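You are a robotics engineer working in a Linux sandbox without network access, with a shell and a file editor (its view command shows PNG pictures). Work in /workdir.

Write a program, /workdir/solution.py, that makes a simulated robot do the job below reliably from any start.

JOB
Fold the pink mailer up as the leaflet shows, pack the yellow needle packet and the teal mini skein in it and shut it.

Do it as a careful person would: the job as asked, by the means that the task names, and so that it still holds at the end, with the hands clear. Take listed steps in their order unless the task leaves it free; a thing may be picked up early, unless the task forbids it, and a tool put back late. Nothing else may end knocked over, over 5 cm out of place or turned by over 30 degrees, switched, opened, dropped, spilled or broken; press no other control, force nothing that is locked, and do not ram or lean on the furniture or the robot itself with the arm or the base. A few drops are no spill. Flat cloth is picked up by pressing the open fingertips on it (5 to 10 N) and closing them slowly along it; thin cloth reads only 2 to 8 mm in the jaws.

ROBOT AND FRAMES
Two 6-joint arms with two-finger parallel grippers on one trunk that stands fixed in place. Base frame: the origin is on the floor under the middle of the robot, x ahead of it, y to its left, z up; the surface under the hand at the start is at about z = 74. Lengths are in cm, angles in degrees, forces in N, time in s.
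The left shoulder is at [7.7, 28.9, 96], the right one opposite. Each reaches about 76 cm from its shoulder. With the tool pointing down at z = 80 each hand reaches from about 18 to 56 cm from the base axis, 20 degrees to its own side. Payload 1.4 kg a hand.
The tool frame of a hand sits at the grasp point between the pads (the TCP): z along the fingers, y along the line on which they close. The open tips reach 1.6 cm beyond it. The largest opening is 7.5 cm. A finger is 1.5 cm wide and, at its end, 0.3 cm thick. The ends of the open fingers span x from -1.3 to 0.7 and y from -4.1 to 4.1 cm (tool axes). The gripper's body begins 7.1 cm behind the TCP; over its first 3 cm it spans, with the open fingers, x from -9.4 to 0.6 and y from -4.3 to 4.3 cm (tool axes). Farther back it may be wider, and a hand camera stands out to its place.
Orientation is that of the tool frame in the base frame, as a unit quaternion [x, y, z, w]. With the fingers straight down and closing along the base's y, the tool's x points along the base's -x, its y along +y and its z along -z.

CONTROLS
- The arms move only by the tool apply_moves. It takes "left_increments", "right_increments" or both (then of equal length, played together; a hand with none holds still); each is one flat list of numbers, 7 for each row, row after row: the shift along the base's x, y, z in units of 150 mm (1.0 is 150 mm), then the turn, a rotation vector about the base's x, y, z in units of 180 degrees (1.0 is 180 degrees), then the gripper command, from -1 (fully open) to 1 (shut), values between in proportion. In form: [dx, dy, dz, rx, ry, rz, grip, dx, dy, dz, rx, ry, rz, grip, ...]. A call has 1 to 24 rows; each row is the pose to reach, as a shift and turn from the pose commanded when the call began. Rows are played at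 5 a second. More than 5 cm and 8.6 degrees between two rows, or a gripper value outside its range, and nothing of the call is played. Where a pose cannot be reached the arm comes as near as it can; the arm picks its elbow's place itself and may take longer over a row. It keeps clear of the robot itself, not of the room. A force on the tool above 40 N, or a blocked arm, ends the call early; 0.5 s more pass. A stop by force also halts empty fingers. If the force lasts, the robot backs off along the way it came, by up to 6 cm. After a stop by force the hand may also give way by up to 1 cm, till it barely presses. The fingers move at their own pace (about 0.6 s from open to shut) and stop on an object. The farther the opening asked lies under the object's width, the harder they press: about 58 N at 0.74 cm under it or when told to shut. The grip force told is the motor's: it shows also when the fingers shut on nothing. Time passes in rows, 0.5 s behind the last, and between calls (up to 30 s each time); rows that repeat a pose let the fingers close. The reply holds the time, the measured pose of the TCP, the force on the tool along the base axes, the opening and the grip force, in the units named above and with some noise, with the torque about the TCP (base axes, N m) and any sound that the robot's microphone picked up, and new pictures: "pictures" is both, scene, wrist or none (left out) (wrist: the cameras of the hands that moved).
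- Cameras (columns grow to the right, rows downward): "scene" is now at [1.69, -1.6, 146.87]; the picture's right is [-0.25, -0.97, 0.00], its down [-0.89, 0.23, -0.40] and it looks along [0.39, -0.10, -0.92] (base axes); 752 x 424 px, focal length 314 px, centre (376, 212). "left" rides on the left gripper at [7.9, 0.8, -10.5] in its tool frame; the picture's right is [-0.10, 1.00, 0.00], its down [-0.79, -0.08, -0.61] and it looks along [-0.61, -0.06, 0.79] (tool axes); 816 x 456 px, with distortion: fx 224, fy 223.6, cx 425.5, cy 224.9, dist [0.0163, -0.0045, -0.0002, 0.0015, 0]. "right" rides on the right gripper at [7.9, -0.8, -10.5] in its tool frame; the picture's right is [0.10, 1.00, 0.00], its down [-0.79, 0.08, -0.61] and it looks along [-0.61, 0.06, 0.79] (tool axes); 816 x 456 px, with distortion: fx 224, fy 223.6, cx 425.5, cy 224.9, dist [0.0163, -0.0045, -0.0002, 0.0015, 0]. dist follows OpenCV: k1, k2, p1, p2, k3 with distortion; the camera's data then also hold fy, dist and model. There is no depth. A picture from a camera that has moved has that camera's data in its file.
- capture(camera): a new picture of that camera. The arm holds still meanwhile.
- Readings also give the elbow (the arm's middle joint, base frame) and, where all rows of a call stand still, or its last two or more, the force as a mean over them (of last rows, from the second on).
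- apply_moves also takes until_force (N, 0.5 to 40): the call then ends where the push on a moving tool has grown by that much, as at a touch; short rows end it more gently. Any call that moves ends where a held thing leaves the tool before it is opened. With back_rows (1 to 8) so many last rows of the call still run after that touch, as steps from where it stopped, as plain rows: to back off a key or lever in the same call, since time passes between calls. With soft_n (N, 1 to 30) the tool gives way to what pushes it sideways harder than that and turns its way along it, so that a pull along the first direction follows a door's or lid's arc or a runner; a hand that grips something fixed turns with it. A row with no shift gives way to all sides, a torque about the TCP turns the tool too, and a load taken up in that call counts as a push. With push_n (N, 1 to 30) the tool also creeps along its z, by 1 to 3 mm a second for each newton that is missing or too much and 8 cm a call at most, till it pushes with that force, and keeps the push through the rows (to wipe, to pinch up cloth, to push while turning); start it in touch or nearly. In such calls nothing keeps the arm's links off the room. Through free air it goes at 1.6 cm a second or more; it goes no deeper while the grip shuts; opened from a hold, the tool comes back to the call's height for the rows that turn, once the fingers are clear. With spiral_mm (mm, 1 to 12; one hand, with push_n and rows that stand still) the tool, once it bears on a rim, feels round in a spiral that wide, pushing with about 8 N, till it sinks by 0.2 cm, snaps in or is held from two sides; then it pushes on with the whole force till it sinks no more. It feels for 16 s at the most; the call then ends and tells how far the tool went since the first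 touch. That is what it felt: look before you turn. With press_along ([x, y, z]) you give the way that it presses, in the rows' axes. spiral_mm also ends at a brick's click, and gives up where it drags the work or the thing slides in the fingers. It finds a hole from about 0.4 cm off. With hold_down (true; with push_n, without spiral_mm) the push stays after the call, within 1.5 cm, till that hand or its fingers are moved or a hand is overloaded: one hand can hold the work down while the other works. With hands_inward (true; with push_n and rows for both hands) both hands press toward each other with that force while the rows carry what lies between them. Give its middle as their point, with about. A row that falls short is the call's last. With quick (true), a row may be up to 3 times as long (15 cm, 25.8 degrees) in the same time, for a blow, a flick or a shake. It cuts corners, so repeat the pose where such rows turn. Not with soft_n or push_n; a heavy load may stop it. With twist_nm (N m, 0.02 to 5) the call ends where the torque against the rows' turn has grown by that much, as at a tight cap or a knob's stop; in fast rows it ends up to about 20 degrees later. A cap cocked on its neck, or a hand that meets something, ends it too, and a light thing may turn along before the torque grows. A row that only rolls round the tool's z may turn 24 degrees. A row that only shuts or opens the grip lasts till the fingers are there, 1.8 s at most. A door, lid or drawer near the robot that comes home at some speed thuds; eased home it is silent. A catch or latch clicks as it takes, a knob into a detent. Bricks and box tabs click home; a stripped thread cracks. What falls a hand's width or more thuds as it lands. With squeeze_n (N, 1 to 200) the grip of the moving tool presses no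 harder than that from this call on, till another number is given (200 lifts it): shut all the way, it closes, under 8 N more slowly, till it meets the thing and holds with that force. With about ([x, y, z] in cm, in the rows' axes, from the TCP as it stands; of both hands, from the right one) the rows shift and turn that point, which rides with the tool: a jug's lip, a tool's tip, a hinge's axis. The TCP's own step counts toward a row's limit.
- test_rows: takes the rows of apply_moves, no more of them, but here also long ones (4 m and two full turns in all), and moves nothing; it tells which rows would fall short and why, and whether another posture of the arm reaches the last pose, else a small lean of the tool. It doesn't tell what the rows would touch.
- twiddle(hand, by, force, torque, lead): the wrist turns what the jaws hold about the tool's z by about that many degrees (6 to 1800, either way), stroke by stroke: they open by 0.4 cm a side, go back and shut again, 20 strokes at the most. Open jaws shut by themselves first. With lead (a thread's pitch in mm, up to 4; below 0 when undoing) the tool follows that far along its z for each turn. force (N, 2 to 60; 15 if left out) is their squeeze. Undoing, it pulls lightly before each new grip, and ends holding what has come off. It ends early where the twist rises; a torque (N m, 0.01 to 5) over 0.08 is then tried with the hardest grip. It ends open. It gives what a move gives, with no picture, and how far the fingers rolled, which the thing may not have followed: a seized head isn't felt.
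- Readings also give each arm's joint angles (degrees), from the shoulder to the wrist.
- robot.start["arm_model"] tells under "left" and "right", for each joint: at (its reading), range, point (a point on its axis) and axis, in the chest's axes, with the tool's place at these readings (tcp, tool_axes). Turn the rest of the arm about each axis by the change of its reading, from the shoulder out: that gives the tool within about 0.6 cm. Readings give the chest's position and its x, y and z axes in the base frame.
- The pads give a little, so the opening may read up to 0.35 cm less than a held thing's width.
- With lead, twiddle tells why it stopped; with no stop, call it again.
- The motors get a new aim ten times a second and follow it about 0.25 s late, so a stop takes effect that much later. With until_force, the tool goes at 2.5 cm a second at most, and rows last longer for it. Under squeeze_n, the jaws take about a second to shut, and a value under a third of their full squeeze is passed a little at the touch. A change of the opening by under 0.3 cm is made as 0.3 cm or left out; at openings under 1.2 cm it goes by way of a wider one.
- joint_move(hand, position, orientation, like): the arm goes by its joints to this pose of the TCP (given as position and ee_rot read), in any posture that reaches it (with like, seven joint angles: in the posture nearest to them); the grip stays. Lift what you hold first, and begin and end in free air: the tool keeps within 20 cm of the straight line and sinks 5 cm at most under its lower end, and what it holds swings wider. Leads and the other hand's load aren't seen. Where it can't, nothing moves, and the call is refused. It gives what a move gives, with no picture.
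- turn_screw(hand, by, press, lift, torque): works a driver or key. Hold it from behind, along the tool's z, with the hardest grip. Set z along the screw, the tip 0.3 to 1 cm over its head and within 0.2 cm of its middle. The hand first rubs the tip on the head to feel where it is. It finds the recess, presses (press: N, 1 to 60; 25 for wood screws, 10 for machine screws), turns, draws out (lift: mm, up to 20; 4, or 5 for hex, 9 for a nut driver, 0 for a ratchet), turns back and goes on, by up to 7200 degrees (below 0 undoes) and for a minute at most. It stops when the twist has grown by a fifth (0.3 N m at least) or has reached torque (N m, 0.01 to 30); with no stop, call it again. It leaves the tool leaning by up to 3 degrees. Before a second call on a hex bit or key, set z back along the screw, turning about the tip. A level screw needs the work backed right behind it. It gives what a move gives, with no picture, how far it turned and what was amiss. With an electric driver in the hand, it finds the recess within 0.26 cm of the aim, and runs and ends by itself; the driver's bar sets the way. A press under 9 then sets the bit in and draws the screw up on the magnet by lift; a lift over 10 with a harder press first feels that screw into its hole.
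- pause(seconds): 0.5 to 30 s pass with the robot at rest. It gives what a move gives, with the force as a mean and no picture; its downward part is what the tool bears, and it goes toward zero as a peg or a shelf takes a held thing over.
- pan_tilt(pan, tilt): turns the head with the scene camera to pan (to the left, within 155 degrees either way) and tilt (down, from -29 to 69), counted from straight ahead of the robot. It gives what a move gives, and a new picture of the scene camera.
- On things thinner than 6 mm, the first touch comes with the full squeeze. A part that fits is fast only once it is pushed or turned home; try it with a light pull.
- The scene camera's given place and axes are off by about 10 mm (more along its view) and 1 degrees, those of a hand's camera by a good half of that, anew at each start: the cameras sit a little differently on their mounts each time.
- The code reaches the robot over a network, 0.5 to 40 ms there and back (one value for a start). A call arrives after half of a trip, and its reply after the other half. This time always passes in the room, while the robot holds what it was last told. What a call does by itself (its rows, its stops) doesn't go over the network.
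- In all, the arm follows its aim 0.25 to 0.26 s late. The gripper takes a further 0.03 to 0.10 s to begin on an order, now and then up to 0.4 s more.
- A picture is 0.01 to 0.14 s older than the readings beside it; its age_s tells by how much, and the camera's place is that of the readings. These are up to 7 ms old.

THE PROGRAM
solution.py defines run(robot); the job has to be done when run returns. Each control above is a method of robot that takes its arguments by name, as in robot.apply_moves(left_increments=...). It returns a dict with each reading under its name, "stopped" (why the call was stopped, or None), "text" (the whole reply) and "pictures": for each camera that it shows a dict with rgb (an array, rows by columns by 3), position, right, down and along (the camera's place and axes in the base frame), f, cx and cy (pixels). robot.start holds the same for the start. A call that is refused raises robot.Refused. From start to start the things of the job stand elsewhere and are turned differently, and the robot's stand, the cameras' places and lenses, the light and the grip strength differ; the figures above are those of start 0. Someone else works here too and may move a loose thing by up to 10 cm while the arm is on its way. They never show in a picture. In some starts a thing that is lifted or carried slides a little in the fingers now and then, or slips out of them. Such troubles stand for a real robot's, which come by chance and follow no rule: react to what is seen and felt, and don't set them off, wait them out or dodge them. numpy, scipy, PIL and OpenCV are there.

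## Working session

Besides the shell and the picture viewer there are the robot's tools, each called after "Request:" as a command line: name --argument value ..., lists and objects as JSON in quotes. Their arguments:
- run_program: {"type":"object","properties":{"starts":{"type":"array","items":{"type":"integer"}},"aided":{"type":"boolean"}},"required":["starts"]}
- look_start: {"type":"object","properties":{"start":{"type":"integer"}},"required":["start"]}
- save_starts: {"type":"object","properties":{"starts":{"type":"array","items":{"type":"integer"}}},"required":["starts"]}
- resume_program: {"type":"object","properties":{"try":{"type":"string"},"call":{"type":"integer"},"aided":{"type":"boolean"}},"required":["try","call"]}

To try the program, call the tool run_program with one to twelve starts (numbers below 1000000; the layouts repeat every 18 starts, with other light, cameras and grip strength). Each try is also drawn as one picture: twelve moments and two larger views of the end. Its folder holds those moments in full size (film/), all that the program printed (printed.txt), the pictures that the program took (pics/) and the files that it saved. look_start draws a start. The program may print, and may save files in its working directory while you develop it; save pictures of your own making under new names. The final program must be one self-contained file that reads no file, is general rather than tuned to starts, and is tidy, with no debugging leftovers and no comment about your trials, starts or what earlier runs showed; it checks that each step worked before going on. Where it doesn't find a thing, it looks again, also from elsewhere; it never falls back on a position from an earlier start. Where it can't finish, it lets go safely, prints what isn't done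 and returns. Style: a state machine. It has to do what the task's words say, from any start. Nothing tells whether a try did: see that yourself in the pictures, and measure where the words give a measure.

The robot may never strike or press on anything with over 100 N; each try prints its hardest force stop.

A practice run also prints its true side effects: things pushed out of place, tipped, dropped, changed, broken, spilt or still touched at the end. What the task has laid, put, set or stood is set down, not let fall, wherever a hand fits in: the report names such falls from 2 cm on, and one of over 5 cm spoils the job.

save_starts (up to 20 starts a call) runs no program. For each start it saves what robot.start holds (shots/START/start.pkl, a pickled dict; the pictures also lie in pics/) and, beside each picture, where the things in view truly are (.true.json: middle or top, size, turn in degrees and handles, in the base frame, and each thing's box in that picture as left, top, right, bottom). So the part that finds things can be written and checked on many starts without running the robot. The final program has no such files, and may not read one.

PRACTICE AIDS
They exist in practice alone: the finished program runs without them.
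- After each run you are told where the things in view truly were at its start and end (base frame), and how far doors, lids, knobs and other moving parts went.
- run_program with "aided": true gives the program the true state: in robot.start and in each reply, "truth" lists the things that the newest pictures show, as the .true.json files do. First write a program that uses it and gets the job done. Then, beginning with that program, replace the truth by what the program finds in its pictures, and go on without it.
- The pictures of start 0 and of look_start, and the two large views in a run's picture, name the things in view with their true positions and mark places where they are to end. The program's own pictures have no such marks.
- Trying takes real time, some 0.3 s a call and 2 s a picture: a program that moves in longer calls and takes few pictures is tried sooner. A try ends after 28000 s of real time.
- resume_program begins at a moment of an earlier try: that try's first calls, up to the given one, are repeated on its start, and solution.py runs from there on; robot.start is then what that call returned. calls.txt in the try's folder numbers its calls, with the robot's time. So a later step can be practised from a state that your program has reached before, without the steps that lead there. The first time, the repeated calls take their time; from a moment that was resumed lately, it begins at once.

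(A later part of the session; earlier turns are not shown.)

```bash
cd /workdir && cat job.py
```

```text
from lib3 import *

# ---------------------------------------------------------------- the job
# Points and attitudes are written for the right hand; Rig.on mirrors them for the left.

SQUARE = -90.
WALLS_X, TRAY_X = 44.5, 36.5
HINGE = np.array([0, 5.9, 6.455])
PALM = np.array([.4, 0, -7.])
HAND_CORNERS = np.array([[x, y, z] for x, z in ((.6, -6.3), (-9.4, -6.3), (-9.4, -9.5), (10.4, -10.4), (10.4, -13.3))
                         for y in ((-1.5, 1.5) if x > 1 else (-4.3, 4.3))])


def cos_sin(degrees):
    return np.cos(np.radians(degrees)), np.sin(np.radians(degrees))


def side_wall_point(angles, distance):
    """u, v, z of a point on the inner side wall, this far from its crease, and the wall's direction there."""
    point, direction = np.array([9.33, 0, CARD / 2]), 0
    for angle, length in zip(angles, (6.3, .7, distance)):
        direction += angle
        point = point + length * np.insert(cos_sin(direction), 1, 0)
    return point, direction


def plan_mask(polygons, margin):
    """What these polygons cover from above, with a margin in cm, on the grid PLAN_X, PLAN_Y."""
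    mask = np.zeros(PLAN_X.shape, np.uint8)
    for polygon in polygons:
        cv2.fillPoly(mask, [np.round(2 * (polygon[:, 1::-1] - [PLAN_Y[0, 0], PLAN_X[0, 0]])).astype(np.int32)], 1)
    return cv2.dilate(mask, cv2.getStructuringElement(cv2.MORPH_ELLIPSE, (int(4 * margin) + 1,) * 2)) > 0


class Job(Rig):
    """State machine. Each state does one step; then the robot looks, and what it sees decides the next state."""

    def __init__(self, robot):
        super().__init__(robot)
        self.items, self.locked, self.tries = {}, set(), {}
        self.outcomes, self.exits, self.clicks = [{}], {}, 0
        self.table, self.flat_x, self.near_edge = None, None, None

    def call(self, control, **arguments):
        reply = super().call(control, **arguments)
        self.clicks += reply['text'].count('click')
        return reply

    # ------------------------------------------------------------ state machine

    def run(self):
        state = self.next_state()
        while state:
            self.tries[state] = self.tries.get(state, 0) + 1
            if self.tries[state] > (9 if state == ('align',) else 5):
                return print('Not done: gave up at the step', *state)
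            self.step(state)
            state = self.next_state()
        print('Done: the mailer is folded, packed and shut.')

    def step(self, state):
        self.outcomes = [{}]
        try:
            getattr(self, state[0])(*state[1:])
        except Trouble as trouble:
            print(*state, 'was cut short:', trouble)
            self.back_off()
        self.withdraw()
        if self.table is not None:
            self.review()

    def next_state(self):
        angle, tried = self.belief.angle, lambda *state: self.tries.get(state, 0)
        if self.table is None:
            return 'explore',
        if not tried('calibrate'):
            return 'calibrate',
        if len(self.locked) == 2 and angle('lid') > 84 and all(map(self.is_packed, ITEMS)):
            return None
        for name in ITEMS:
            if name not in self.items:
                return 'search', name
            if not self.is_packed(name) and self.is_in_the_way(name):
                return 'park', name
        if angle('back') < 20:
            return ('lift_back',) if self.stands_at(self.flat_x, 1.3, 3) else ('align',)
        if not self.locked:
            if angle('back') < 62 or angle('front') < 30 and not self.stands_at(WALLS_X, 3, 8):
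                return 'set_back',
            if angle('front') < 62:
                return 'raise_front',
        if len(self.locked) < 2:
            if not self.stands_at(WALLS_X + 1, 4, 9):
                return 'shift', WALLS_X
            sides = [side for side in ('right', 'left') if side not in self.locked]
            for side in sides:
                if min(angle(side + ' back ear'), angle(side + ' front ear')) < 60:
                    return 'fold_ears', side
            if not tried('square_up'):
                return 'square_up',
            return 'roll_side', sides[0]
        if angle('flap') < 45:
            return 'bend_flap',
        for side in ('right', 'left'):
            if angle(side + ' wing') < 87:
                return 'bend_wing', side
        if not self.stands_at(TRAY_X, 2, 6):
            return 'shift', TRAY_X
        for name in ITEMS:
            if not self.is_packed(name):
                return 'pack', name
        return 'shut',

    def stands_at(self, x, within, within_yaw):
        pose = self.belief.x[Belief.POSE]
        return abs(pose[0] - x) < within and abs(pose[1]) < 1.5 * within and abs(wrap(pose[5] - SQUARE)) < within_yaw

    def foresee(self, *outcomes):
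        """Notes how the step may leave the panels; it may also leave them as they are."""
        self.outcomes = [*outcomes, {panel: self.belief.angle(panel) for panel in outcomes[0]}]

    # ------------------------------------------------------------ looking

    def lookout(self, side):
        """A pose beside the mailer from which the hand's camera sees all of it."""
        x, y = self.belief.frame()[0][:2]
        R = turn(2, SQUARE) @ attitude(10, 20, 10)
        R = R if side == 'right' else R * np.outer([1, -1, 1], [1, -1, 1])
        tip = [np.clip(x, 34, 47) - 5, np.clip(y, -10, 10) + 19 * SIGN[side], TABLE + 14]
        return Pose(tip - R @ TIP, R, 7.5)

    def move_aside(self):
        self.move(squeeze=200, **{side: Pose([28, 40 * s, 102], DOWN, 7.5) for side, s in SIGN.items()})

    def back_off(self):
        """Eases off, loosens the grip and draws back each hand that has no way out of its own."""
        for side, arm in self.arms.items():
            if side not in self.exits:
                now = self.pose(side).moved(width=min(7.5, self.reading[side + '_grip_width'] + 1.5))
                try:
                    self.move(step=1.5, squeeze=200, **{side: [now, now.moved([0, 0, 3] - 5 * now.R[:, 2])]})
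                except Trouble as trouble:
                    print('Could not draw back:', trouble)

    def withdraw(self):
        """Takes the working hand away from the mailer, then the one that holds it."""
        for side in sorted(SIGN, key=lambda side: side in self.exits):
            for path in self.exits.pop(side, []) + [self.lookout(side)]:
                try:
                    self.move(step=1.5 if isinstance(path, list) else 3, squeeze=200, **{side: path})
                except Trouble as trouble:
                    print('Could not withdraw:', trouble)
        for side in SIGN:
            self.get_in_step(side)

    def review(self):
        """Finds out where the mailer and the items are and how the panels stand."""
        belief = self.belief
        views = [self.view(camera) for camera in ('scene', 'left', 'right')]
        belief.unsettle(1.5)
        belief.choose(views, self.outcomes)
        if belief.misfit(views[0]) > .12:
            belief.locate(views[0])
            belief.choose(views, self.outcomes)
        for name in ITEMS:
            place = find_item(name, [(views[0], *belief.camera(views[0]))])
            if place is not None:
                self.items[name] = place

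    def glance(self, side):
        """Looks again just before a touch, through the hand's own camera."""
        view = self.view(side)
        if self.belief.misfit(view) > .12:
            raise Trouble('the mailer is no longer where it was')
        self.belief.loosen(.2, .5)
        self.belief.update([view])

    def explore(self):
        """Finds the blank, and how much of the table is free."""
        self.move_aside()
        pan, tilt = ((0, 60), (0, 50), (20, 60), (-20, 60), (0, 68))[self.tries['explore',] - 1]
        self.call('pan_tilt', pan=pan, tilt=tilt)
        view = self.view('scene')
        self.belief.locate(view)
        self.belief.fit_silhouette([view], {})
        if self.belief.misfit(view) > .12:
            raise Trouble('the blank is not in view')
        seen = view.plan(np.any(list(view.colours.values()), 0), *self.belief.camera(view)) > .5
        seen = cv2.morphologyEx(seen.astype('u1'), cv2.MORPH_CLOSE, np.ones((5, 5), 'u1'))
        seen = cv2.morphologyEx(seen, cv2.MORPH_OPEN, np.ones((9, 9), 'u1'))
        outline = max(cv2.findContours(seen, cv2.RETR_EXTERNAL, cv2.CHAIN_APPROX_SIMPLE)[0], key=cv2.contourArea)
        self.table = cv2.fillPoly(np.zeros_like(seen), [cv2.convexHull(outline)], 1) > 0
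        ahead, strip = PLAN_X[:, 0], abs(PLAN_Y[0]) < 13
        self.near_edge = ahead[self.table[:, strip].all(1).argmax()]
        far = np.append(ahead[(ahead > 56) & (seen[:, strip].mean(1) < .85)], 90)[0]
        self.flat_x = float(np.clip(max(min(far - 32, 32.5), self.near_edge + 5), 30.5, 34))

    def calibrate(self):
        """Looks at the flat blank from many sides to learn how far hands and cameras are from their readings."""
        belief, views = self.belief, []
        x, y = belief.frame()[0][:2]
        middle = np.array([np.clip(x, 37, 42), np.clip(y, -6, 6), TABLE])
        for side, s in SIGN.items():
            own = []
            for u, v, z, yaw, inward, ahead in ((10, -3, 13, 20, 0, 0), (9, 1, 8, 80, 15, 0), (6, 3, 7, 40, 35, 10),
                                                (6, 0, 8, -10, 30, 0), (9, 0, 7, 0, -10, 20), (12, 3, 18, 90, 40, -5)):
                R = turn(2, SQUARE) @ attitude(yaw, inward, ahead) * np.outer([1, -s, 1], [1, -s, 1])
                self.move(**{side: Pose(middle + [v, s * u, z] - R @ TIP, R, 7.5)})
                own.append(self.view(side))
            self.move(**{side: self.lookout(side)})
            belief.learn_finger_ends(own)
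            views += own
        views.append(self.view('scene'))
        belief.loosen(1, 2)
        before = belief.x.copy(), belief.cov.copy()
        for view in views[::-1]:
            belief.update([view], (12, 8, 5, 3, 3), belief.aim_camera(view))
        start, (belief.x, belief.cov) = belief.x, before
        belief.x, belief.cov, _ = belief.fit(views, (8, 5, 3, 3), start)

    # ------------------------------------------------------------ the items

    def is_packed(self, name):
        origin, frame = self.belief.frame()
        u, v = (self.items[name][:2] - origin[:2]) @ frame[:2, :2] if name in self.items else (99, 99)
        return len(self.locked) == 2 and abs(u) < 8 and abs(v) < 5.3

    def work_area(self):
        """Where the mailer and the hands will pass, on the grid PLAN_X, PLAN_Y."""
        area = (abs(PLAN_Y) < 28) | (abs(PLAN_Y) < 35) & (PLAN_X > 42)
        if self.belief.angle('back') < 20:
            now, trial = self.belief.x[Belief.POSE], self.belief.x.copy()
            for part in np.linspace(0, 1, 13):
                trial[Belief.POSE] = now + part * ([self.flat_x, 0, *now[2:5], SQUARE] - now)
                area |= plan_mask(self.belief.polygons(trial), 1.5)
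        return area

    def is_in_the_way(self, name):
        if self.choose_grasp(name, packing=True) is None:
            return True
        return len(self.locked) < 2 and np.any(self.work_area() & plan_mask(item_faces(name, self.items[name]), 0))

    def is_clear(self, side, pose):
        """Whether the arm reaches this pose with room to spare, clear of the robot's stand and the mailer."""
        q = self.joints_for(side, pose)
        corners = pose.p + HAND_CORNERS @ pose.R.T
        if joint_margin(q) < 4 or q[2] < 28 or np.any((corners[:, 0] < 17.5) & (corners[:, 2] < 87)):
            return False
        origin, frame = self.belief.frame()
        rim = rim_points(np.zeros(3), self.belief.x[Belief.ANGLES])[1]
        x, y, z = ((origin + rim[rim[:, 2] > 1] @ frame.T - pose.p) @ pose.R).T
        return not np.any((abs(y) < 6) & (z < 2.5) & (x > np.maximum(1.3 * z - 3.5, -10.5)) & (x < np.where(z < -9, 11.5, 1.5)))

    def item_pose(self, place, tilt, height, width):
        R = turn(2, place[2]) @ tilt
        return Pose([place[0], place[1], TABLE + height] - R @ TIP, R, width)

    def choose_grasp(self, name, packing=False):
        """The hand, and its orientation relative to the item, that suit best; None if there are none."""
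        place, options = self.items[name], []
        side = 'left' if place[1] > 0 else 'right'
        for flip in (0, 180):
            for lean in (32,) if packing else (15, 0, 32, -15, 45, -32):
                for sway in (0,) if packing else (0, 10, -10, 20, -20, 30, -30):
                    tilt = turn(2, flip) @ turn(0, sway) @ turn(1, -lean) @ DOWN
                    if all(self.is_clear(side, self.item_pose(place, tilt, height, 6.5)) for height in (.8, 7)):
                        options.append((abs(lean - 15) + 5 * abs(sway) + abs(wrap(place[2] + flip)) / 4, flip, tilt))
        return (side, *min(options, key=lambda option: option[0])[1:]) if options else None

    def take(self, name, packing=False):
        """Grips the item where it lies."""
        grasp = self.choose_grasp(name, packing)
        if grasp is None:
            raise Trouble(f'no hand gets at the {name}')
        side, flip, tilt = grasp
        place = self.items.pop(name)
        self.move(**{side: self.item_pose(place, tilt, 7, 6.5)})
        view = self.view(side)
        found = find_item(name, [(view, *self.belief.camera(view))])
        if found is not None:
            self.items[name] = found.copy()
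            found[2] = place[2] + wrap(2 * (found[2] - place[2])) / 2
        if found is None or np.hypot(*(found - place)[:2]) > 3 or abs(found[2] - place[2]) > 20:
            raise Trouble(f'the {name} is no longer where it was')
        self.move(step=1.5, **{side: [self.item_pose(found, tilt, height, 6.5) for height in (4, .8)]})
        self.move(squeeze=18, **{side: self.item_pose(found, tilt, .8, 0)})
        if not 1.2 < self.reading[side + '_grip_width'] < 4.5:
            raise Trouble(f'the {name} is not in the jaws')
        del self.items[name]
        self.move(step=1.5, carrying=True, **{side: self.item_pose(found, tilt, 2.3, 0)})
        return side, flip, tilt

    def search(self, name):
        """Looks for an item that is not in view, with the arms out of the way and then from the hands."""
        attempt = self.tries['search', name] - 1
        self.move(**{side: Pose([(28, 20, 36)[attempt % 3], (40, 48, 24)[attempt % 3] * s, 102], DOWN, 7.5)
                     for side, s in SIGN.items()})
        views = [self.view(camera) for camera in ('scene', 'left', 'right')]
        place = find_item(name, [(view, *self.belief.camera(view)) for view in views])
        if place is not None:
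            self.items[name], self.tries['search', name] = place, 0

    def park(self, name):
        """Sets the item down beside the work, where it is easy to take again."""
        s = 1 if self.items[name][1] > 0 else -1
        taken = ~self.table | self.work_area()
        for other in set(self.items) - {name}:
            taken |= plan_mask(item_faces(other, self.items[other]), 5)
< truncated lines 309-445 >
...(step=1.5, right=[swung(4, 10, 1.5), swung(10, 8.5)] + [swung(angle, 8) for angle in range(27, 96, 17)])
        self.wait(5)
        self.move(step=1.5, right=[swung(80, 8, 0), swung(60, 8, 0), swung(42, 9, 0), swung(42, 18, 0)])

    def set_back(self):
        """Takes the back wall by its ear, draws the blank away from the robot and overfolds the wall."""
        self.foresee({'back': 82, 'lid': 0, 'right back ear': 0}, {'back': 55, 'lid': 0, 'right back ear': 0})
        now = self.belief.angle('back')

        def at(angle, lean=None, width=0, out=0, force=0):
            R, (c, s) = attitude(-90, 30, (lean or angle) - 90), cos_sin(angle)
            return self.on('right', [12.2, 5.9 + 3.5 * c, .15 + 3.5 * s] - out * R[:, 2], R, width, (0, 0, -force))

        lean = max(now, 68)
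        self.move(right=[self.on('right', (24, 6, 13), attitude(-10, 35, 5), 5), at(now, lean, 5, 8)])
        self.glance('right')
        self.move(step=1, right=at(now, lean, 5))
        self.move(squeeze=200, right=at(max(now, 55), lean))
        self.move(right=at(max(now, 72)))
        self.belief.place(WALLS_X, 0, SQUARE, 1, 3)
        self.move(step=1, right=at(85))
        self.move(step=1, right=[at(angle, force=2) for angle in (100, 120, 135, 143)])
        self.wait(15)
        self.move(step=1, right=[at(angle) for angle in (120, 100, 82)])
        self.move(right=[at(82, width=4), at(82, width=4, out=8), self.on('right', (24, 2, 13), attitude(-30, 25, 5))])

    def raise_front(self):
        """Slides a finger under the front wall's edge and overfolds the wall."""
        self.foresee({'front': 84}, {'front': 45}, {'front': 9})
        now = self.belief.angle('front')

        def at(angle, force, gap=0):
            ahead, inward = np.interp(angle, (10, 50), (38, 45)), np.interp(angle, (20, 110), (8, 38))
            depth, width = np.interp(angle, (50, 100), (.7, 1.1)), np.interp(angle, (60, 130), (2.2, 1.3))
            (c, s), (along, up) = cos_sin(angle), cos_sin(max(angle, 90 - ahead))
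            normal = np.array([0, up, along])
            point = [6, -5.9 - 6.26 * c + depth * along - gap, .15 + 6.26 * s - depth * up] - .3 * normal
            point[2] = max(point[2], floor)
            return self.on('right', point, attitude(90, inward, ahead), width, force * normal, fingertip(1, width))

        def holder(push):
            return self.on('left', (-3, 2, .2), attitude(90, 35, 2), 0, (0, -push, -10))

        floor, start = .7, max(now, 9)
        if now < 14:
            self.move(right=self.on('right', (10, -8, 10), attitude(60, 20), 7.5))
            self.pinch_up('right', (6, -5.9), (0, -1), 6.26, attitude(90, 25), -1, 28, 19, 25, .75)
        self.move(right=at(9, 0, 1).moved((0, 0, 3 + start / 10), 2.2))
        self.hold_base('left', -3, 2, attitude(90, 35, 2), enter=-4)
        floor = self.feel_table('right', at(9, 0, 1), fingertip(1, 2.2))
        self.move(step=.7, right=at(9, 0, 1))
        self.move(step=.5, right=at(9, 3), left=holder(1))
        self.move(step=.8, right=[at(angle, 5.5) for angle in (13, 20, *range(30, 141, 10))], left=holder(2))
        self.wait(15)
        self.move(step=1, right=[at(angle, 0) for angle in range(140, 59, -20)], left=holder(0))
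        self.move(right=self.arms['right'].aim.moved((-1, 0, 3)))

    # ------------------------------------------------------------ ears and side walls

    def fold_ears(self, side):
        """Pushes the two ears of one side round from behind, well past the right angle."""
        ears = {1: side + ' back ear', -1: side + ' front ear'}
        walls = {wall: min(self.belief.angle(wall), 76) for wall in ('front', 'back')}
        self.foresee(*({ears[1]: back, ears[-1]: front, **walls} for back, front in ((85, 85), (85, 0), (0, 85))))

        def at(end, angle, force=0, shift=(0, 0, 0)):
            c, s = cos_sin(angle)
            ahead = np.interp(angle, (0, 140), (0, 25) if end > 0 else (22, -8))
            inward = np.interp(angle, (0, 60), (40, 30)) if end > 0 else 30
            point = np.add([9 + 4.3 * c + .5 * s, end * (6.3 - 4.3 * s + .5 * c), 2.6], shift)
            return self.on(side, point, attitude(-75, inward, ahead), 0, (-force * s, -force * c * end, 0))

        self.hold_base(OTHER[side], 2, .5)
        for end, ear in ears.items():
            if self.belief.angle(ear) > 60:
                continue
            if end > 0:
                self.move(**{side: [at(end, -26, shift=(8, -4, 7)), at(end, -26, shift=(5, 0, 1))]})
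            else:
                self.move(**{side: at(end, -16, shift=(0, 0, 6))})
            self.move(step=1.5, **{side: at(end, -26 if end > 0 else -16)})
            self.move(step=.8, **{side: [at(end, angle, 2) for angle in (15, 30, 45, 60, 75, 90, 110, 125, 143)]})
            self.wait(10)
            self.move(step=1.2, **{side: [at(end, angle) for angle in (120, 100, 80, 55)]})
            self.move(**{side: at(end, 55, shift=(2, 0, 6))})

    def square_up(self):
        """Pulls back and front wall upright by two ears, so that the side walls will roll over the ears."""
        self.foresee({'back': 84, 'front': 84})
        grips = {side: (end, self.belief.angle(wall), self.belief.angle(f'{side} {wall} ear'))
                 for side, end, wall in (('left', 1, 'back'), ('right', -1, 'front'))}

        def at(side, width, upright, out=0, force=0):
            end, wall, ear = grips[side]
            tilt, ear = turn(0, 0 if upright else end * (wall - 90)), 90 if upright else ear
            R, (c, s) = tilt @ turn(2, end * (90 - ear)) @ attitude(0, 0, 42 if end > 0 else 20), cos_sin(ear)
            point = [0, end * 5.9, .15] + tilt @ [9 + 3.4 * c, -end * 3.4 * s, 3.2] - out * R[:, 2]
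            return self.on(side, point, R, width, (0, 0, -force))

        self.move(**{side: at(side, 3.5, False, 7) for side in SIGN})
        self.move(step=1.2, **{side: at(side, 3.5, False) for side in SIGN})
        self.move(squeeze=200, **{side: at(side, 0, False) for side in SIGN})
        self.move(step=.5, **{side: at(side, 0, True, force=5) for side in SIGN})
        self.wait(5)
        self.move(**{side: [at(side, 3, True), at(side, 3, True, 7)] for side in SIGN})

    def roll_side(self, side):
        """Scoops up the side panels, rolls them over the ears and presses the tabs into their slots."""
        panels = [side + ' outer', side + ' top', side + ' inner']
        self.foresee(*(dict(zip(panels, angles)) for angles in ((90, 88, 92), (50, 40, 45), (0, 5, 5))))

        def scoop(outer, bend, gap=0., force=0., depth=.9):
            point, direction = side_wall_point((outer, bend / 2, bend / 2), 6.07)
            c, s = cos_sin(max(direction, 51))
            point += [gap - depth * c + .45 * s, -.5, -depth * s - .45 * c]
            point[2] = max(point[2], floor)
            return self.on(side, point, attitude(0, 52), 0, (-force * s, 0, force * c))

        def roll(angles, distance, inward, ahead, width, force, pull=0., v=-.5):
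            point, direction = side_wall_point(angles, distance)
            c, s = cos_sin(direction)
            return self.on(side, point + [.35 * s, v, -.35 * c], turn(1, inward) @ attitude(0, 0, ahead), width,
                           (pull * c - force * s, 0, pull * s + force * c), fingertip(1, width))

        floor = .8
        self.pinch_up(side, (16.33, -2), (1, 0), 6.07, attitude(0, 0, 28), 1, 36, press=22, behind=.5)
        self.move(**{side: self.lookout(side)})
        if self.locked:
            self.hold_tray(OTHER[side], WALLS_X)
        else:
            self.hold_base(OTHER[side], 3, .5)
        self.move(**{side: scoop(0, 12, 1.2).moved((0, 0, 4), 0)})
        self.belief.expect(side + ' inner', 12, 4)
        self.glance(side)
        floor = self.feel_table(side, scoop(0, 12, 1.2))
        self.move(step=.5, **{side: [scoop(0, 8, 1), scoop(0, 10, 0, 1), scoop(5, 22, 0, 1.5), scoop(15, 26, 0, 1.5)]})
        self.move(step=.8, **{side: [
            scoop(25, 28, 0, 1.5, 1.1), roll((40, 14, 14), 4.6, 50, 10, 0, 1.5), roll((55, 8, 20), 3.8, 48, 20, 3.5, 2),
            roll((70, 8, 20), 2.9, 46, 25, 7.5, 2.5, -1), roll((88, 8, 20), 2, 45, 28, 7.5, 3, -1)]})
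        self.move(step=.5, **{side: [
            roll((90, 25, 22), 2.1, 42, 30, 7.5, 5, 1), roll((90, 50, 22), 2.3, 36, 30, 7.5, 5.5, 1.5),
            roll((90, 75, 24), 2.5, 28, 30, 6.6, 5.5, 1.5), roll((90, 95, 30), 2.8, 18, 32, 5.6, 5, 1.5)]})
        self.wait(6)
        self.move(step=.6, **{side: [roll((90, 95, 48), 3.3, 6, 36, 4.4, 3, 1, .6),
                                     roll((90, 92, 58), 3.8, 0, 38, 3.7, 2, 0, 1.2)]})
        self.press_tabs(side)

    def press_tabs(self, side):
        """Swings the inner wall home with the jaws and presses on the wall's top with the palm, till both tabs click."""
        def palm(width, height=0.):
            pose = self.on(side, (min(9.65 - width / 2, 9), -3.3, 7.3 + height), attitude(0, 0, 48), tip=PALM)
            return pose.moved(width=width, force=push)

        def bear(width, wanted, squeeze):
            for _ in range(3):
                missing = [0, 0, -wanted] + np.array(self.reading[side + '_force'])
                push[:] += np.clip(.8 * missing, [-3, -3, -12], [3, 3, 6])
                self.move(step=.3, squeeze=squeeze, **{side: palm(width)})
                if self.reading[side + '_force'][2] > wanted - 3:
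                    break

        push, self.clicks = np.zeros(3), 0
        self.move(step=1, squeeze=200, **{side: palm(3.7, .6)})
        self.move(step=.4, **{side: palm(0, .3)})
        self.wait(2)
        if self.reading[side + '_grip_width'] < .55:
            raise Trouble('the side wall is not between the jaws')
        self.move(step=.3, squeeze=7, **{side: palm(0)})
        bear(0, 26, 7)
        for width, squeeze in ((1.25, 200), (0, 200), (0, 7)) * 4:
            self.wait(3)
            if self.clicks >= 2:
                self.locked.add(side)
                self.outcomes = [{'back': 88, 'front': 88}]
                for panel in ('outer', 'top', 'inner', 'back ear', 'front ear'):
                    self.belief.expect(f'{side} {panel}', 90, .02)
                bear(1.25, 26, 200)
                self.wait(8)
                break
            bear(width, 28, squeeze)
        push[:] = 0
        self.move(step=1, squeeze=200, **{side: [palm(1.5), palm(2.6, 1)]})
        self.move(**{side: palm(2.6, 7)})

    # ------------------------------------------------------------ the lid

    def lid_lean(self):
        return self.belief.angle('back') + self.belief.angle('lid') - 90

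    def bend_flap(self):
        """Takes the tuck flap by its corner and creases it, leaning the lid back to make room for the hand."""
        self.foresee({'flap': 62, 'lid': -10}, {'flap': 25, 'lid': -5})

        def at(lid, flap, width=0., out=0):
            tilt = turn(0, lid + flap)
            R = tilt @ attitude(90, 55, 0)
            return self.on('right', HINGE + turn(0, lid) @ [0, 0, 11.43] + tilt @ [5, 0, 1.6] - out * R[:, 2], R, width)

        self.hold_tray('left', TRAY_X)
        lid, flap = self.lid_lean(), self.belief.angle('flap')
        self.move(right=[self.on('right', (19, 2, 20), attitude(60, 35, 0), 3.5), at(lid, flap, 3.5, 6)])
        self.glance('right')
        self.move(step=1.5, right=at(lid, flap, 3.5))
        self.move(squeeze=200, right=at(lid, flap))
        self.move(step=1.5, right=[at(lid + part * (-35 - lid), flap + part * (115 - flap))
                                   for part in np.linspace(.1, 1, 10)])
        self.wait(3)
        self.move(step=1.5, right=[at(-15, 90), at(-5, 75), at(0, 62)])
        self.move(right=[at(0, 60, 3), at(0, 60, 3, 8), self.on('right', (19, 0, 20), attitude(60, 35, 0))])

    def bend_wing(self, side):
        """Pushes a wing round from behind, well past the right angle, following the lid as it gives way."""
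        self.foresee({side + ' wing': 91, 'lid': -10}, {side + ' wing': 55, 'lid': -10})

        def at(angle, force=0, out=0):
            give = np.interp(angle, (0, 25, 65, 95, 130), (0, 16, 18, 10, 0)) if force else 0
            (c, s), tilt = cos_sin(angle), turn(0, self.lid_lean() - 1 + give)
            point, R = np.array([8.2 + 4.1 * c + .3 * s, .3 * c - 4.1 * s, 4.1]), tilt @ attitude(90, 72, 0)
            width = 5.5 if angle < 100 else np.interp(angle, (100, 125), (.8, 0)) - point[1]
            return self.on(side, HINGE + tilt @ point - out * R[:, 2], R, width, (-force * s, -force * max(c, 0), 0),
                           fingertip(-1, width))

        self.hold_tray(OTHER[side], TRAY_X)
        self.move(**{side: [self.on(side, (21, 6, 14), attitude(90, 55, 0), 5.5), at(-22, out=5)]})
        self.glance(side)
        self.move(step=1.5, **{side: at(-22)})
        self.move(step=.8, **{side: [at(angle, 3) for angle in (*range(5, 160, 10), 160)]})
        self.wait(5 + 8 * self.tries['bend_wing', side])
        self.move(step=1.5, **{side: [at(angle) for angle in (140, 120, 100, 80)]})
        self.move(**{side: at(80, out=8)})

    def shut(self):
        """Pinches flap and lid between two fingertips, swings the flap in behind the front wall, presses the lid home."""
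        self.foresee({'lid': 91, 'flap': 88}, {'lid': 45, 'flap': 72}, {'lid': 15, 'flap': 70})

        def fork(lid, flap, width=None, force=3, height=0.):
            pitch = np.interp(lid, (-10, 0, 10, 20, 30, 40, 69), (-5, -18, -18, -15, -3, 10, 40))
            normal, crease = turn(0, lid)[:, 1], HINGE + turn(0, lid) @ [0, 0, 11.43]
            point = crease + turn(0, lid + flap) @ [0, CARD / 2, 4.4]
            width = width or ((crease - point) @ normal + CARD / 2) / (turn(0, pitch)[:, 1] @ normal)
            return self.on('right', point + [0, 0, height], attitude(90, 38, pitch), width, (0, 0, -force),
                           TIP + [0, width / 2, 0])

        def press(lid, ahead, width, force):
            return self.on('right', HINGE + turn(0, lid) @ [0, CARD / 2, 7], attitude(90, 38, ahead), width,
                           (0, 0, -force), TIP - [0, width / 2, 0])

        lid, flap = self.lid_lean(), self.belief.angle('flap')
        self.move(right=[self.on('right', (14, 2, 24), attitude(70, 30, 0), 7), fork(lid, flap, 7, 0, 2.5)])
        self.glance('right')
        self.move(step=.6, right=[fork(lid, flap, 7, 0), fork(lid + 3, (flap + 98) / 2, 7, 2), fork(lid + 7, 98, 7)])
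        self.move(step=.6, right=[fork(lid + 10, 102)] + [
            fork(angle, np.interp(angle, (10, 20, 40, 50), (104, 108, 118, 120)))
            for angle in (10, 20, 30, 40, 50, 58, 64, 69) if angle > lid + 14])
        self.move(step=.6, right=[press(69, 22, 5.2, 3), press(71, 8, 7.5, 4), press(78, 5, 7.5, 5), press(88, 5, 7.5, 5)])
        self.wait(12)
        self.move(step=1, right=press(90, 5, 7.5, 0).moved((0, 0, 5)))


def run(robot):
    Job(robot).run()
```

```bash
cd /workdir && sed -n 305,450p job.py
```

```text
        s = 1 if self.items[name][1] > 0 else -1
        taken = ~self.table | self.work_area()
        for other in set(self.items) - {name}:
            taken |= plan_mask(item_faces(other, self.items[other]), 5)
        crowded = cv2.blur(taken.astype('f4'), (13, 23))
        cost = np.hypot(2 * (PLAN_X - 35), PLAN_Y - 37 * s) + 300 * crowded + 100 * (PLAN_X < 34)
        x, y = PLAN_X.flat[cost.argmin()], PLAN_Y.flat[cost.argmin()]
        side, flip, tilt = self.take(name)
        spot = (x, y, -flip)
        self.move(step=2, carrying=True, **{side: self.item_pose(spot, tilt, 2.3, 0)})
        self.move(step=.7, carrying=True, **{side: self.item_pose(spot, tilt, .8, 0)})
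        self.move(squeeze=200, **{side: self.item_pose(spot, tilt, .8, 6.5)})
        self.move(**{side: self.item_pose(spot, tilt, 8, 6.5)})
        self.items[name] = np.array([x, y, 0.])

    def pack(self, name):
        """Carries the item over the side wall and lays it on the tray's floor."""
        side = self.take(name, packing=True)[0]
        origin, frame = self.belief.frame()
        u, opening = 3., self.reading[side + '_grip_width'] + 1.8
        for other in filter(self.is_packed, self.items):
            u = 3. * SIGN[side] * np.sign((self.items[other][:2] - origin[:2]) @ frame[:2, 0])

        def at(u, v, z, width=0.):
            return self.on(side, (u, v, z), attitude(0, 0, 32), width)

        self.move(step=2, carrying=True, **{side: [at(18, -2, 2.3), at(17, -2, 6), at(15, -3.5, 8.5), at(u, -3.5, 8.5),
                                                   at(u, -.6, 8.2), at(u, .4, 7)]})
        self.move(step=1, carrying=True, **{side: at(u, .4, 1.1)})
        self.move(squeeze=200, **{side: at(u, .4, 1.1, opening)})
        self.move(**{side: [at(u, -1, 6, opening), at(u, -3.5, 10, opening), at(14, -3.5, 12, opening)]})

    # ------------------------------------------------------------ holding and moving the mailer

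    def align(self):
        """One stroke that drags the flat blank toward its working place, under two fingertips."""
        now = self.belief.x[Belief.POSE][[0, 1, 5]]
        way = np.array([self.flat_x, 0, SQUARE]) - now
        way *= min(1, 38 / max(abs(way[2]), 1))
        spots = np.array([(u, v, 0) for u in np.arange(-20, 21, 2.5) for v in np.arange(-10, 28, 2.5)])
        room = cv2.erode(PANEL_MASKS.any(0).astype('u1'), np.ones((31, 31), 'u1'))
        spots = spots[room[(10 * spots[:, 1] + 150).astype(int), (10 * spots[:, 0] + 250).astype(int)] > 0]
        tracks = np.array([spots @ turn(2, yaw).T + [x, y, TABLE + CARD] for x, y, yaw in
                           now + np.outer(np.linspace(0, 1, 7), way)])
        x, y = tracks[..., 0], tracks[..., 1]
        strain = np.maximum(max(29, self.near_edge + 2) - x, x - 45).max(0).clip(0)
        apart = (y[:, :, None] - y[:, None, :]).min(0)
        worth = -abs(apart - 26) - 4 * (strain[:, None] + strain) - .3 * abs(y[3][:, None] + y[3])
        chosen = dict(zip(SIGN, np.unravel_index(worth.argmax(), worth.shape)))

        def press(side, k, height=0., force=(0, 0, 0)):
            point = tracks[k, chosen[side]]
            R = turn(1, -np.interp(point[0], (36, 52), (0, 28))) @ turn(0, -10 * SIGN[side]) @ DOWN
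            return Pose(point + [0, 0, height] - R @ TIP, R, 0, force)

        def pull(side, k):
            return 6 * (.5 * unit(tracks[k, chosen[side]] - tracks[k - 1, chosen[side]]) - [0, 0, 1])

        self.move(**{side: [press(side, 0, 8), press(side, 0, 3)] for side in SIGN})
        self.glance('right')
        self.move(step=.7, **{side: [press(side, 0, .2), press(side, 0, 0, (0, 0, -6))] for side in SIGN})
        self.move(step=1, **{side: [press(side, k, 0, pull(side, k)) for k in range(1, 7)] for side in SIGN})
        self.move(step=1, **{side: press(side, 6, 0, pull(side, 6) - 3 * self.miss(side) * [1, 1, 0]) for side in SIGN})
        self.belief.place(*now + way, 1, 3)
        self.move(step=1, **{side: [press(side, 6, .3), press(side, 6, 5)] for side in SIGN})

    def hold_base(self, side, u, v, R=attitude(90, 35, 8), force=10, enter=-1):
        """Pins the base to the table with the shut fingers; they come down where the wrist misses the flap."""
        def at(u, v, z, force=0):
            return self.on(side, (u, v, z), R, 0, (0, 0, -force))

        self.move(**{side: [at(u + 5, enter, 11), at(u, enter, 3.5), at(u, v, 2)]})
        self.exits[side] = [[at(u, v, .4), at(u, v, 2), at(u, v - 1, 5)], at(u + 5, -1, 11)]
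        self.move(step=.7, **{side: [at(u, v, .4), at(u, v, .2, force)]})

    def hold_tray(self, side, x):
        """Grips the front wall, slides the tray to this distance from the robot and presses it down."""
        def at(width, z=3.2, force=0):
            return self.on(side, (2.6, -5.9, z), attitude(90, 42, 0), width, (0, 0, -force))

        self.move(**{side: at(4, 10)})
        self.glance(side)
        self.move(step=1.5, **{side: at(4)})
        self.move(squeeze=200, **{side: at(0)})
        if not self.stands_at(x, 1, 3):
            self.belief.place(x, 0, SQUARE, .4, 1.5)
            self.move(step=1.5, **{side: at(0)})
        self.exits[side] = [[at(0), at(4)], at(4, 10)]
        self.move(**{side: at(0, force=10)})

    def shift(self, x):
        self.hold_tray('left', x)

    def feel_table(self, side, pose, tip=TIP):
        """The height at which this fingertip just clears the table."""
        self.move(step=.6, **{side: [pose, pose.moved(force=(0, 0, -4))]})
        now = self.pose(side)
        return (now.p + now.R @ (tip * [1, -SIGN[side], 1]))[2] - TABLE + .2

    def pinch_up(self, side, crease, away, length, R, finger, top, squeeze=14, press=23, behind=.7):
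        """Lifts a flat panel's edge: one finger pins the card behind the crease, the other closes on the edge."""
        away = np.array([*away, 0.])
        anchor, axis = np.array([*crease, .2]) - behind * away, np.cross(away, [0, 0, 1])

        def at(angle, width=None, force=0, height=0):
            edge = length * np.array(cos_sin(angle)) + [behind, -CARD]
            tilted = spin(axis * np.degrees(np.arctan2(edge[1], edge[0]))) @ R
            tip = fingertip(finger, width or np.linalg.norm(edge) - .15)
            return self.on(side, anchor + [0, 0, height], tilted, width or 3, (0, 0, -force), tip)

        self.move(**{side: [at(0, 7.5, height=8), at(0, 7.5, height=2.5)]})
        self.glance(side)
        self.move(step=.5, **{side: [at(0, 7.5), at(0, 7.5, 8)]})
        self.move(squeeze=squeeze, **{side: at(0, force=press)})
        self.move(step=.4, **{side: [at(angle, force=press) for angle in np.linspace(0, top, 7)[1:]]})
        self.wait(12)
        pose = self.arms[side].aim
        self.move(squeeze=200, **{side: pose.moved(width=7.5)})
        self.move(**{side: pose.moved((0, 0, 4), 7.5)})

    # ------------------------------------------------------------ back and front wall

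    def lift_back(self):
        """Slides a finger under the lid's right wing and swings lid and back wall up by it."""
        self.foresee({'back': 45, 'lid': 1, 'right wing': 13}, {'back': 0, 'lid': 0, 'right wing': 10})
        lower, R = fingertip(-1, 7.5), turn(2, -12) @ attitude(0, 66)

        def flat(u, z):
            return self.on('right', (u, 18.7, z), R, 7.5, tip=lower)

        def swung(angle, u, force=2.3):
            c, s = cos_sin(angle)
            return self.on('right', (u, 5.9 + 13 * c, 13 * s), turn(0, angle / 2) @ R, 7.5,
                           (0, -force * s, force * c), lower)

        self.pinch_up('right', (8.2, 19), (1, 0), 5.48, attitude(0, 0, 28), 1, 35, behind=.9)
        self.move(right=flat(17, 4))
        self.hold_base('left', 0, 0, attitude(75, 15, 22), 14)
        floor = self.feel_table('right', flat(15.5, .6), lower)
        self.move(step=.7, right=[flat(15, floor), flat(11.2, floor)])
        self.move(step=1.5, right=[swung(4, 10, 1.5), swung(10, 8.5)] + [swung(angle, 8) for angle in range(27, 96, 17)])
        self.wait(5)
        self.move(step=1.5, right=[swung(80, 8, 0), swung(60, 8, 0), swung(42, 9, 0), swung(42, 18, 0)])

    def set_back(self):
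        """Takes the back wall by its ear, draws the blank away from the robot and overfolds the wall."""
```

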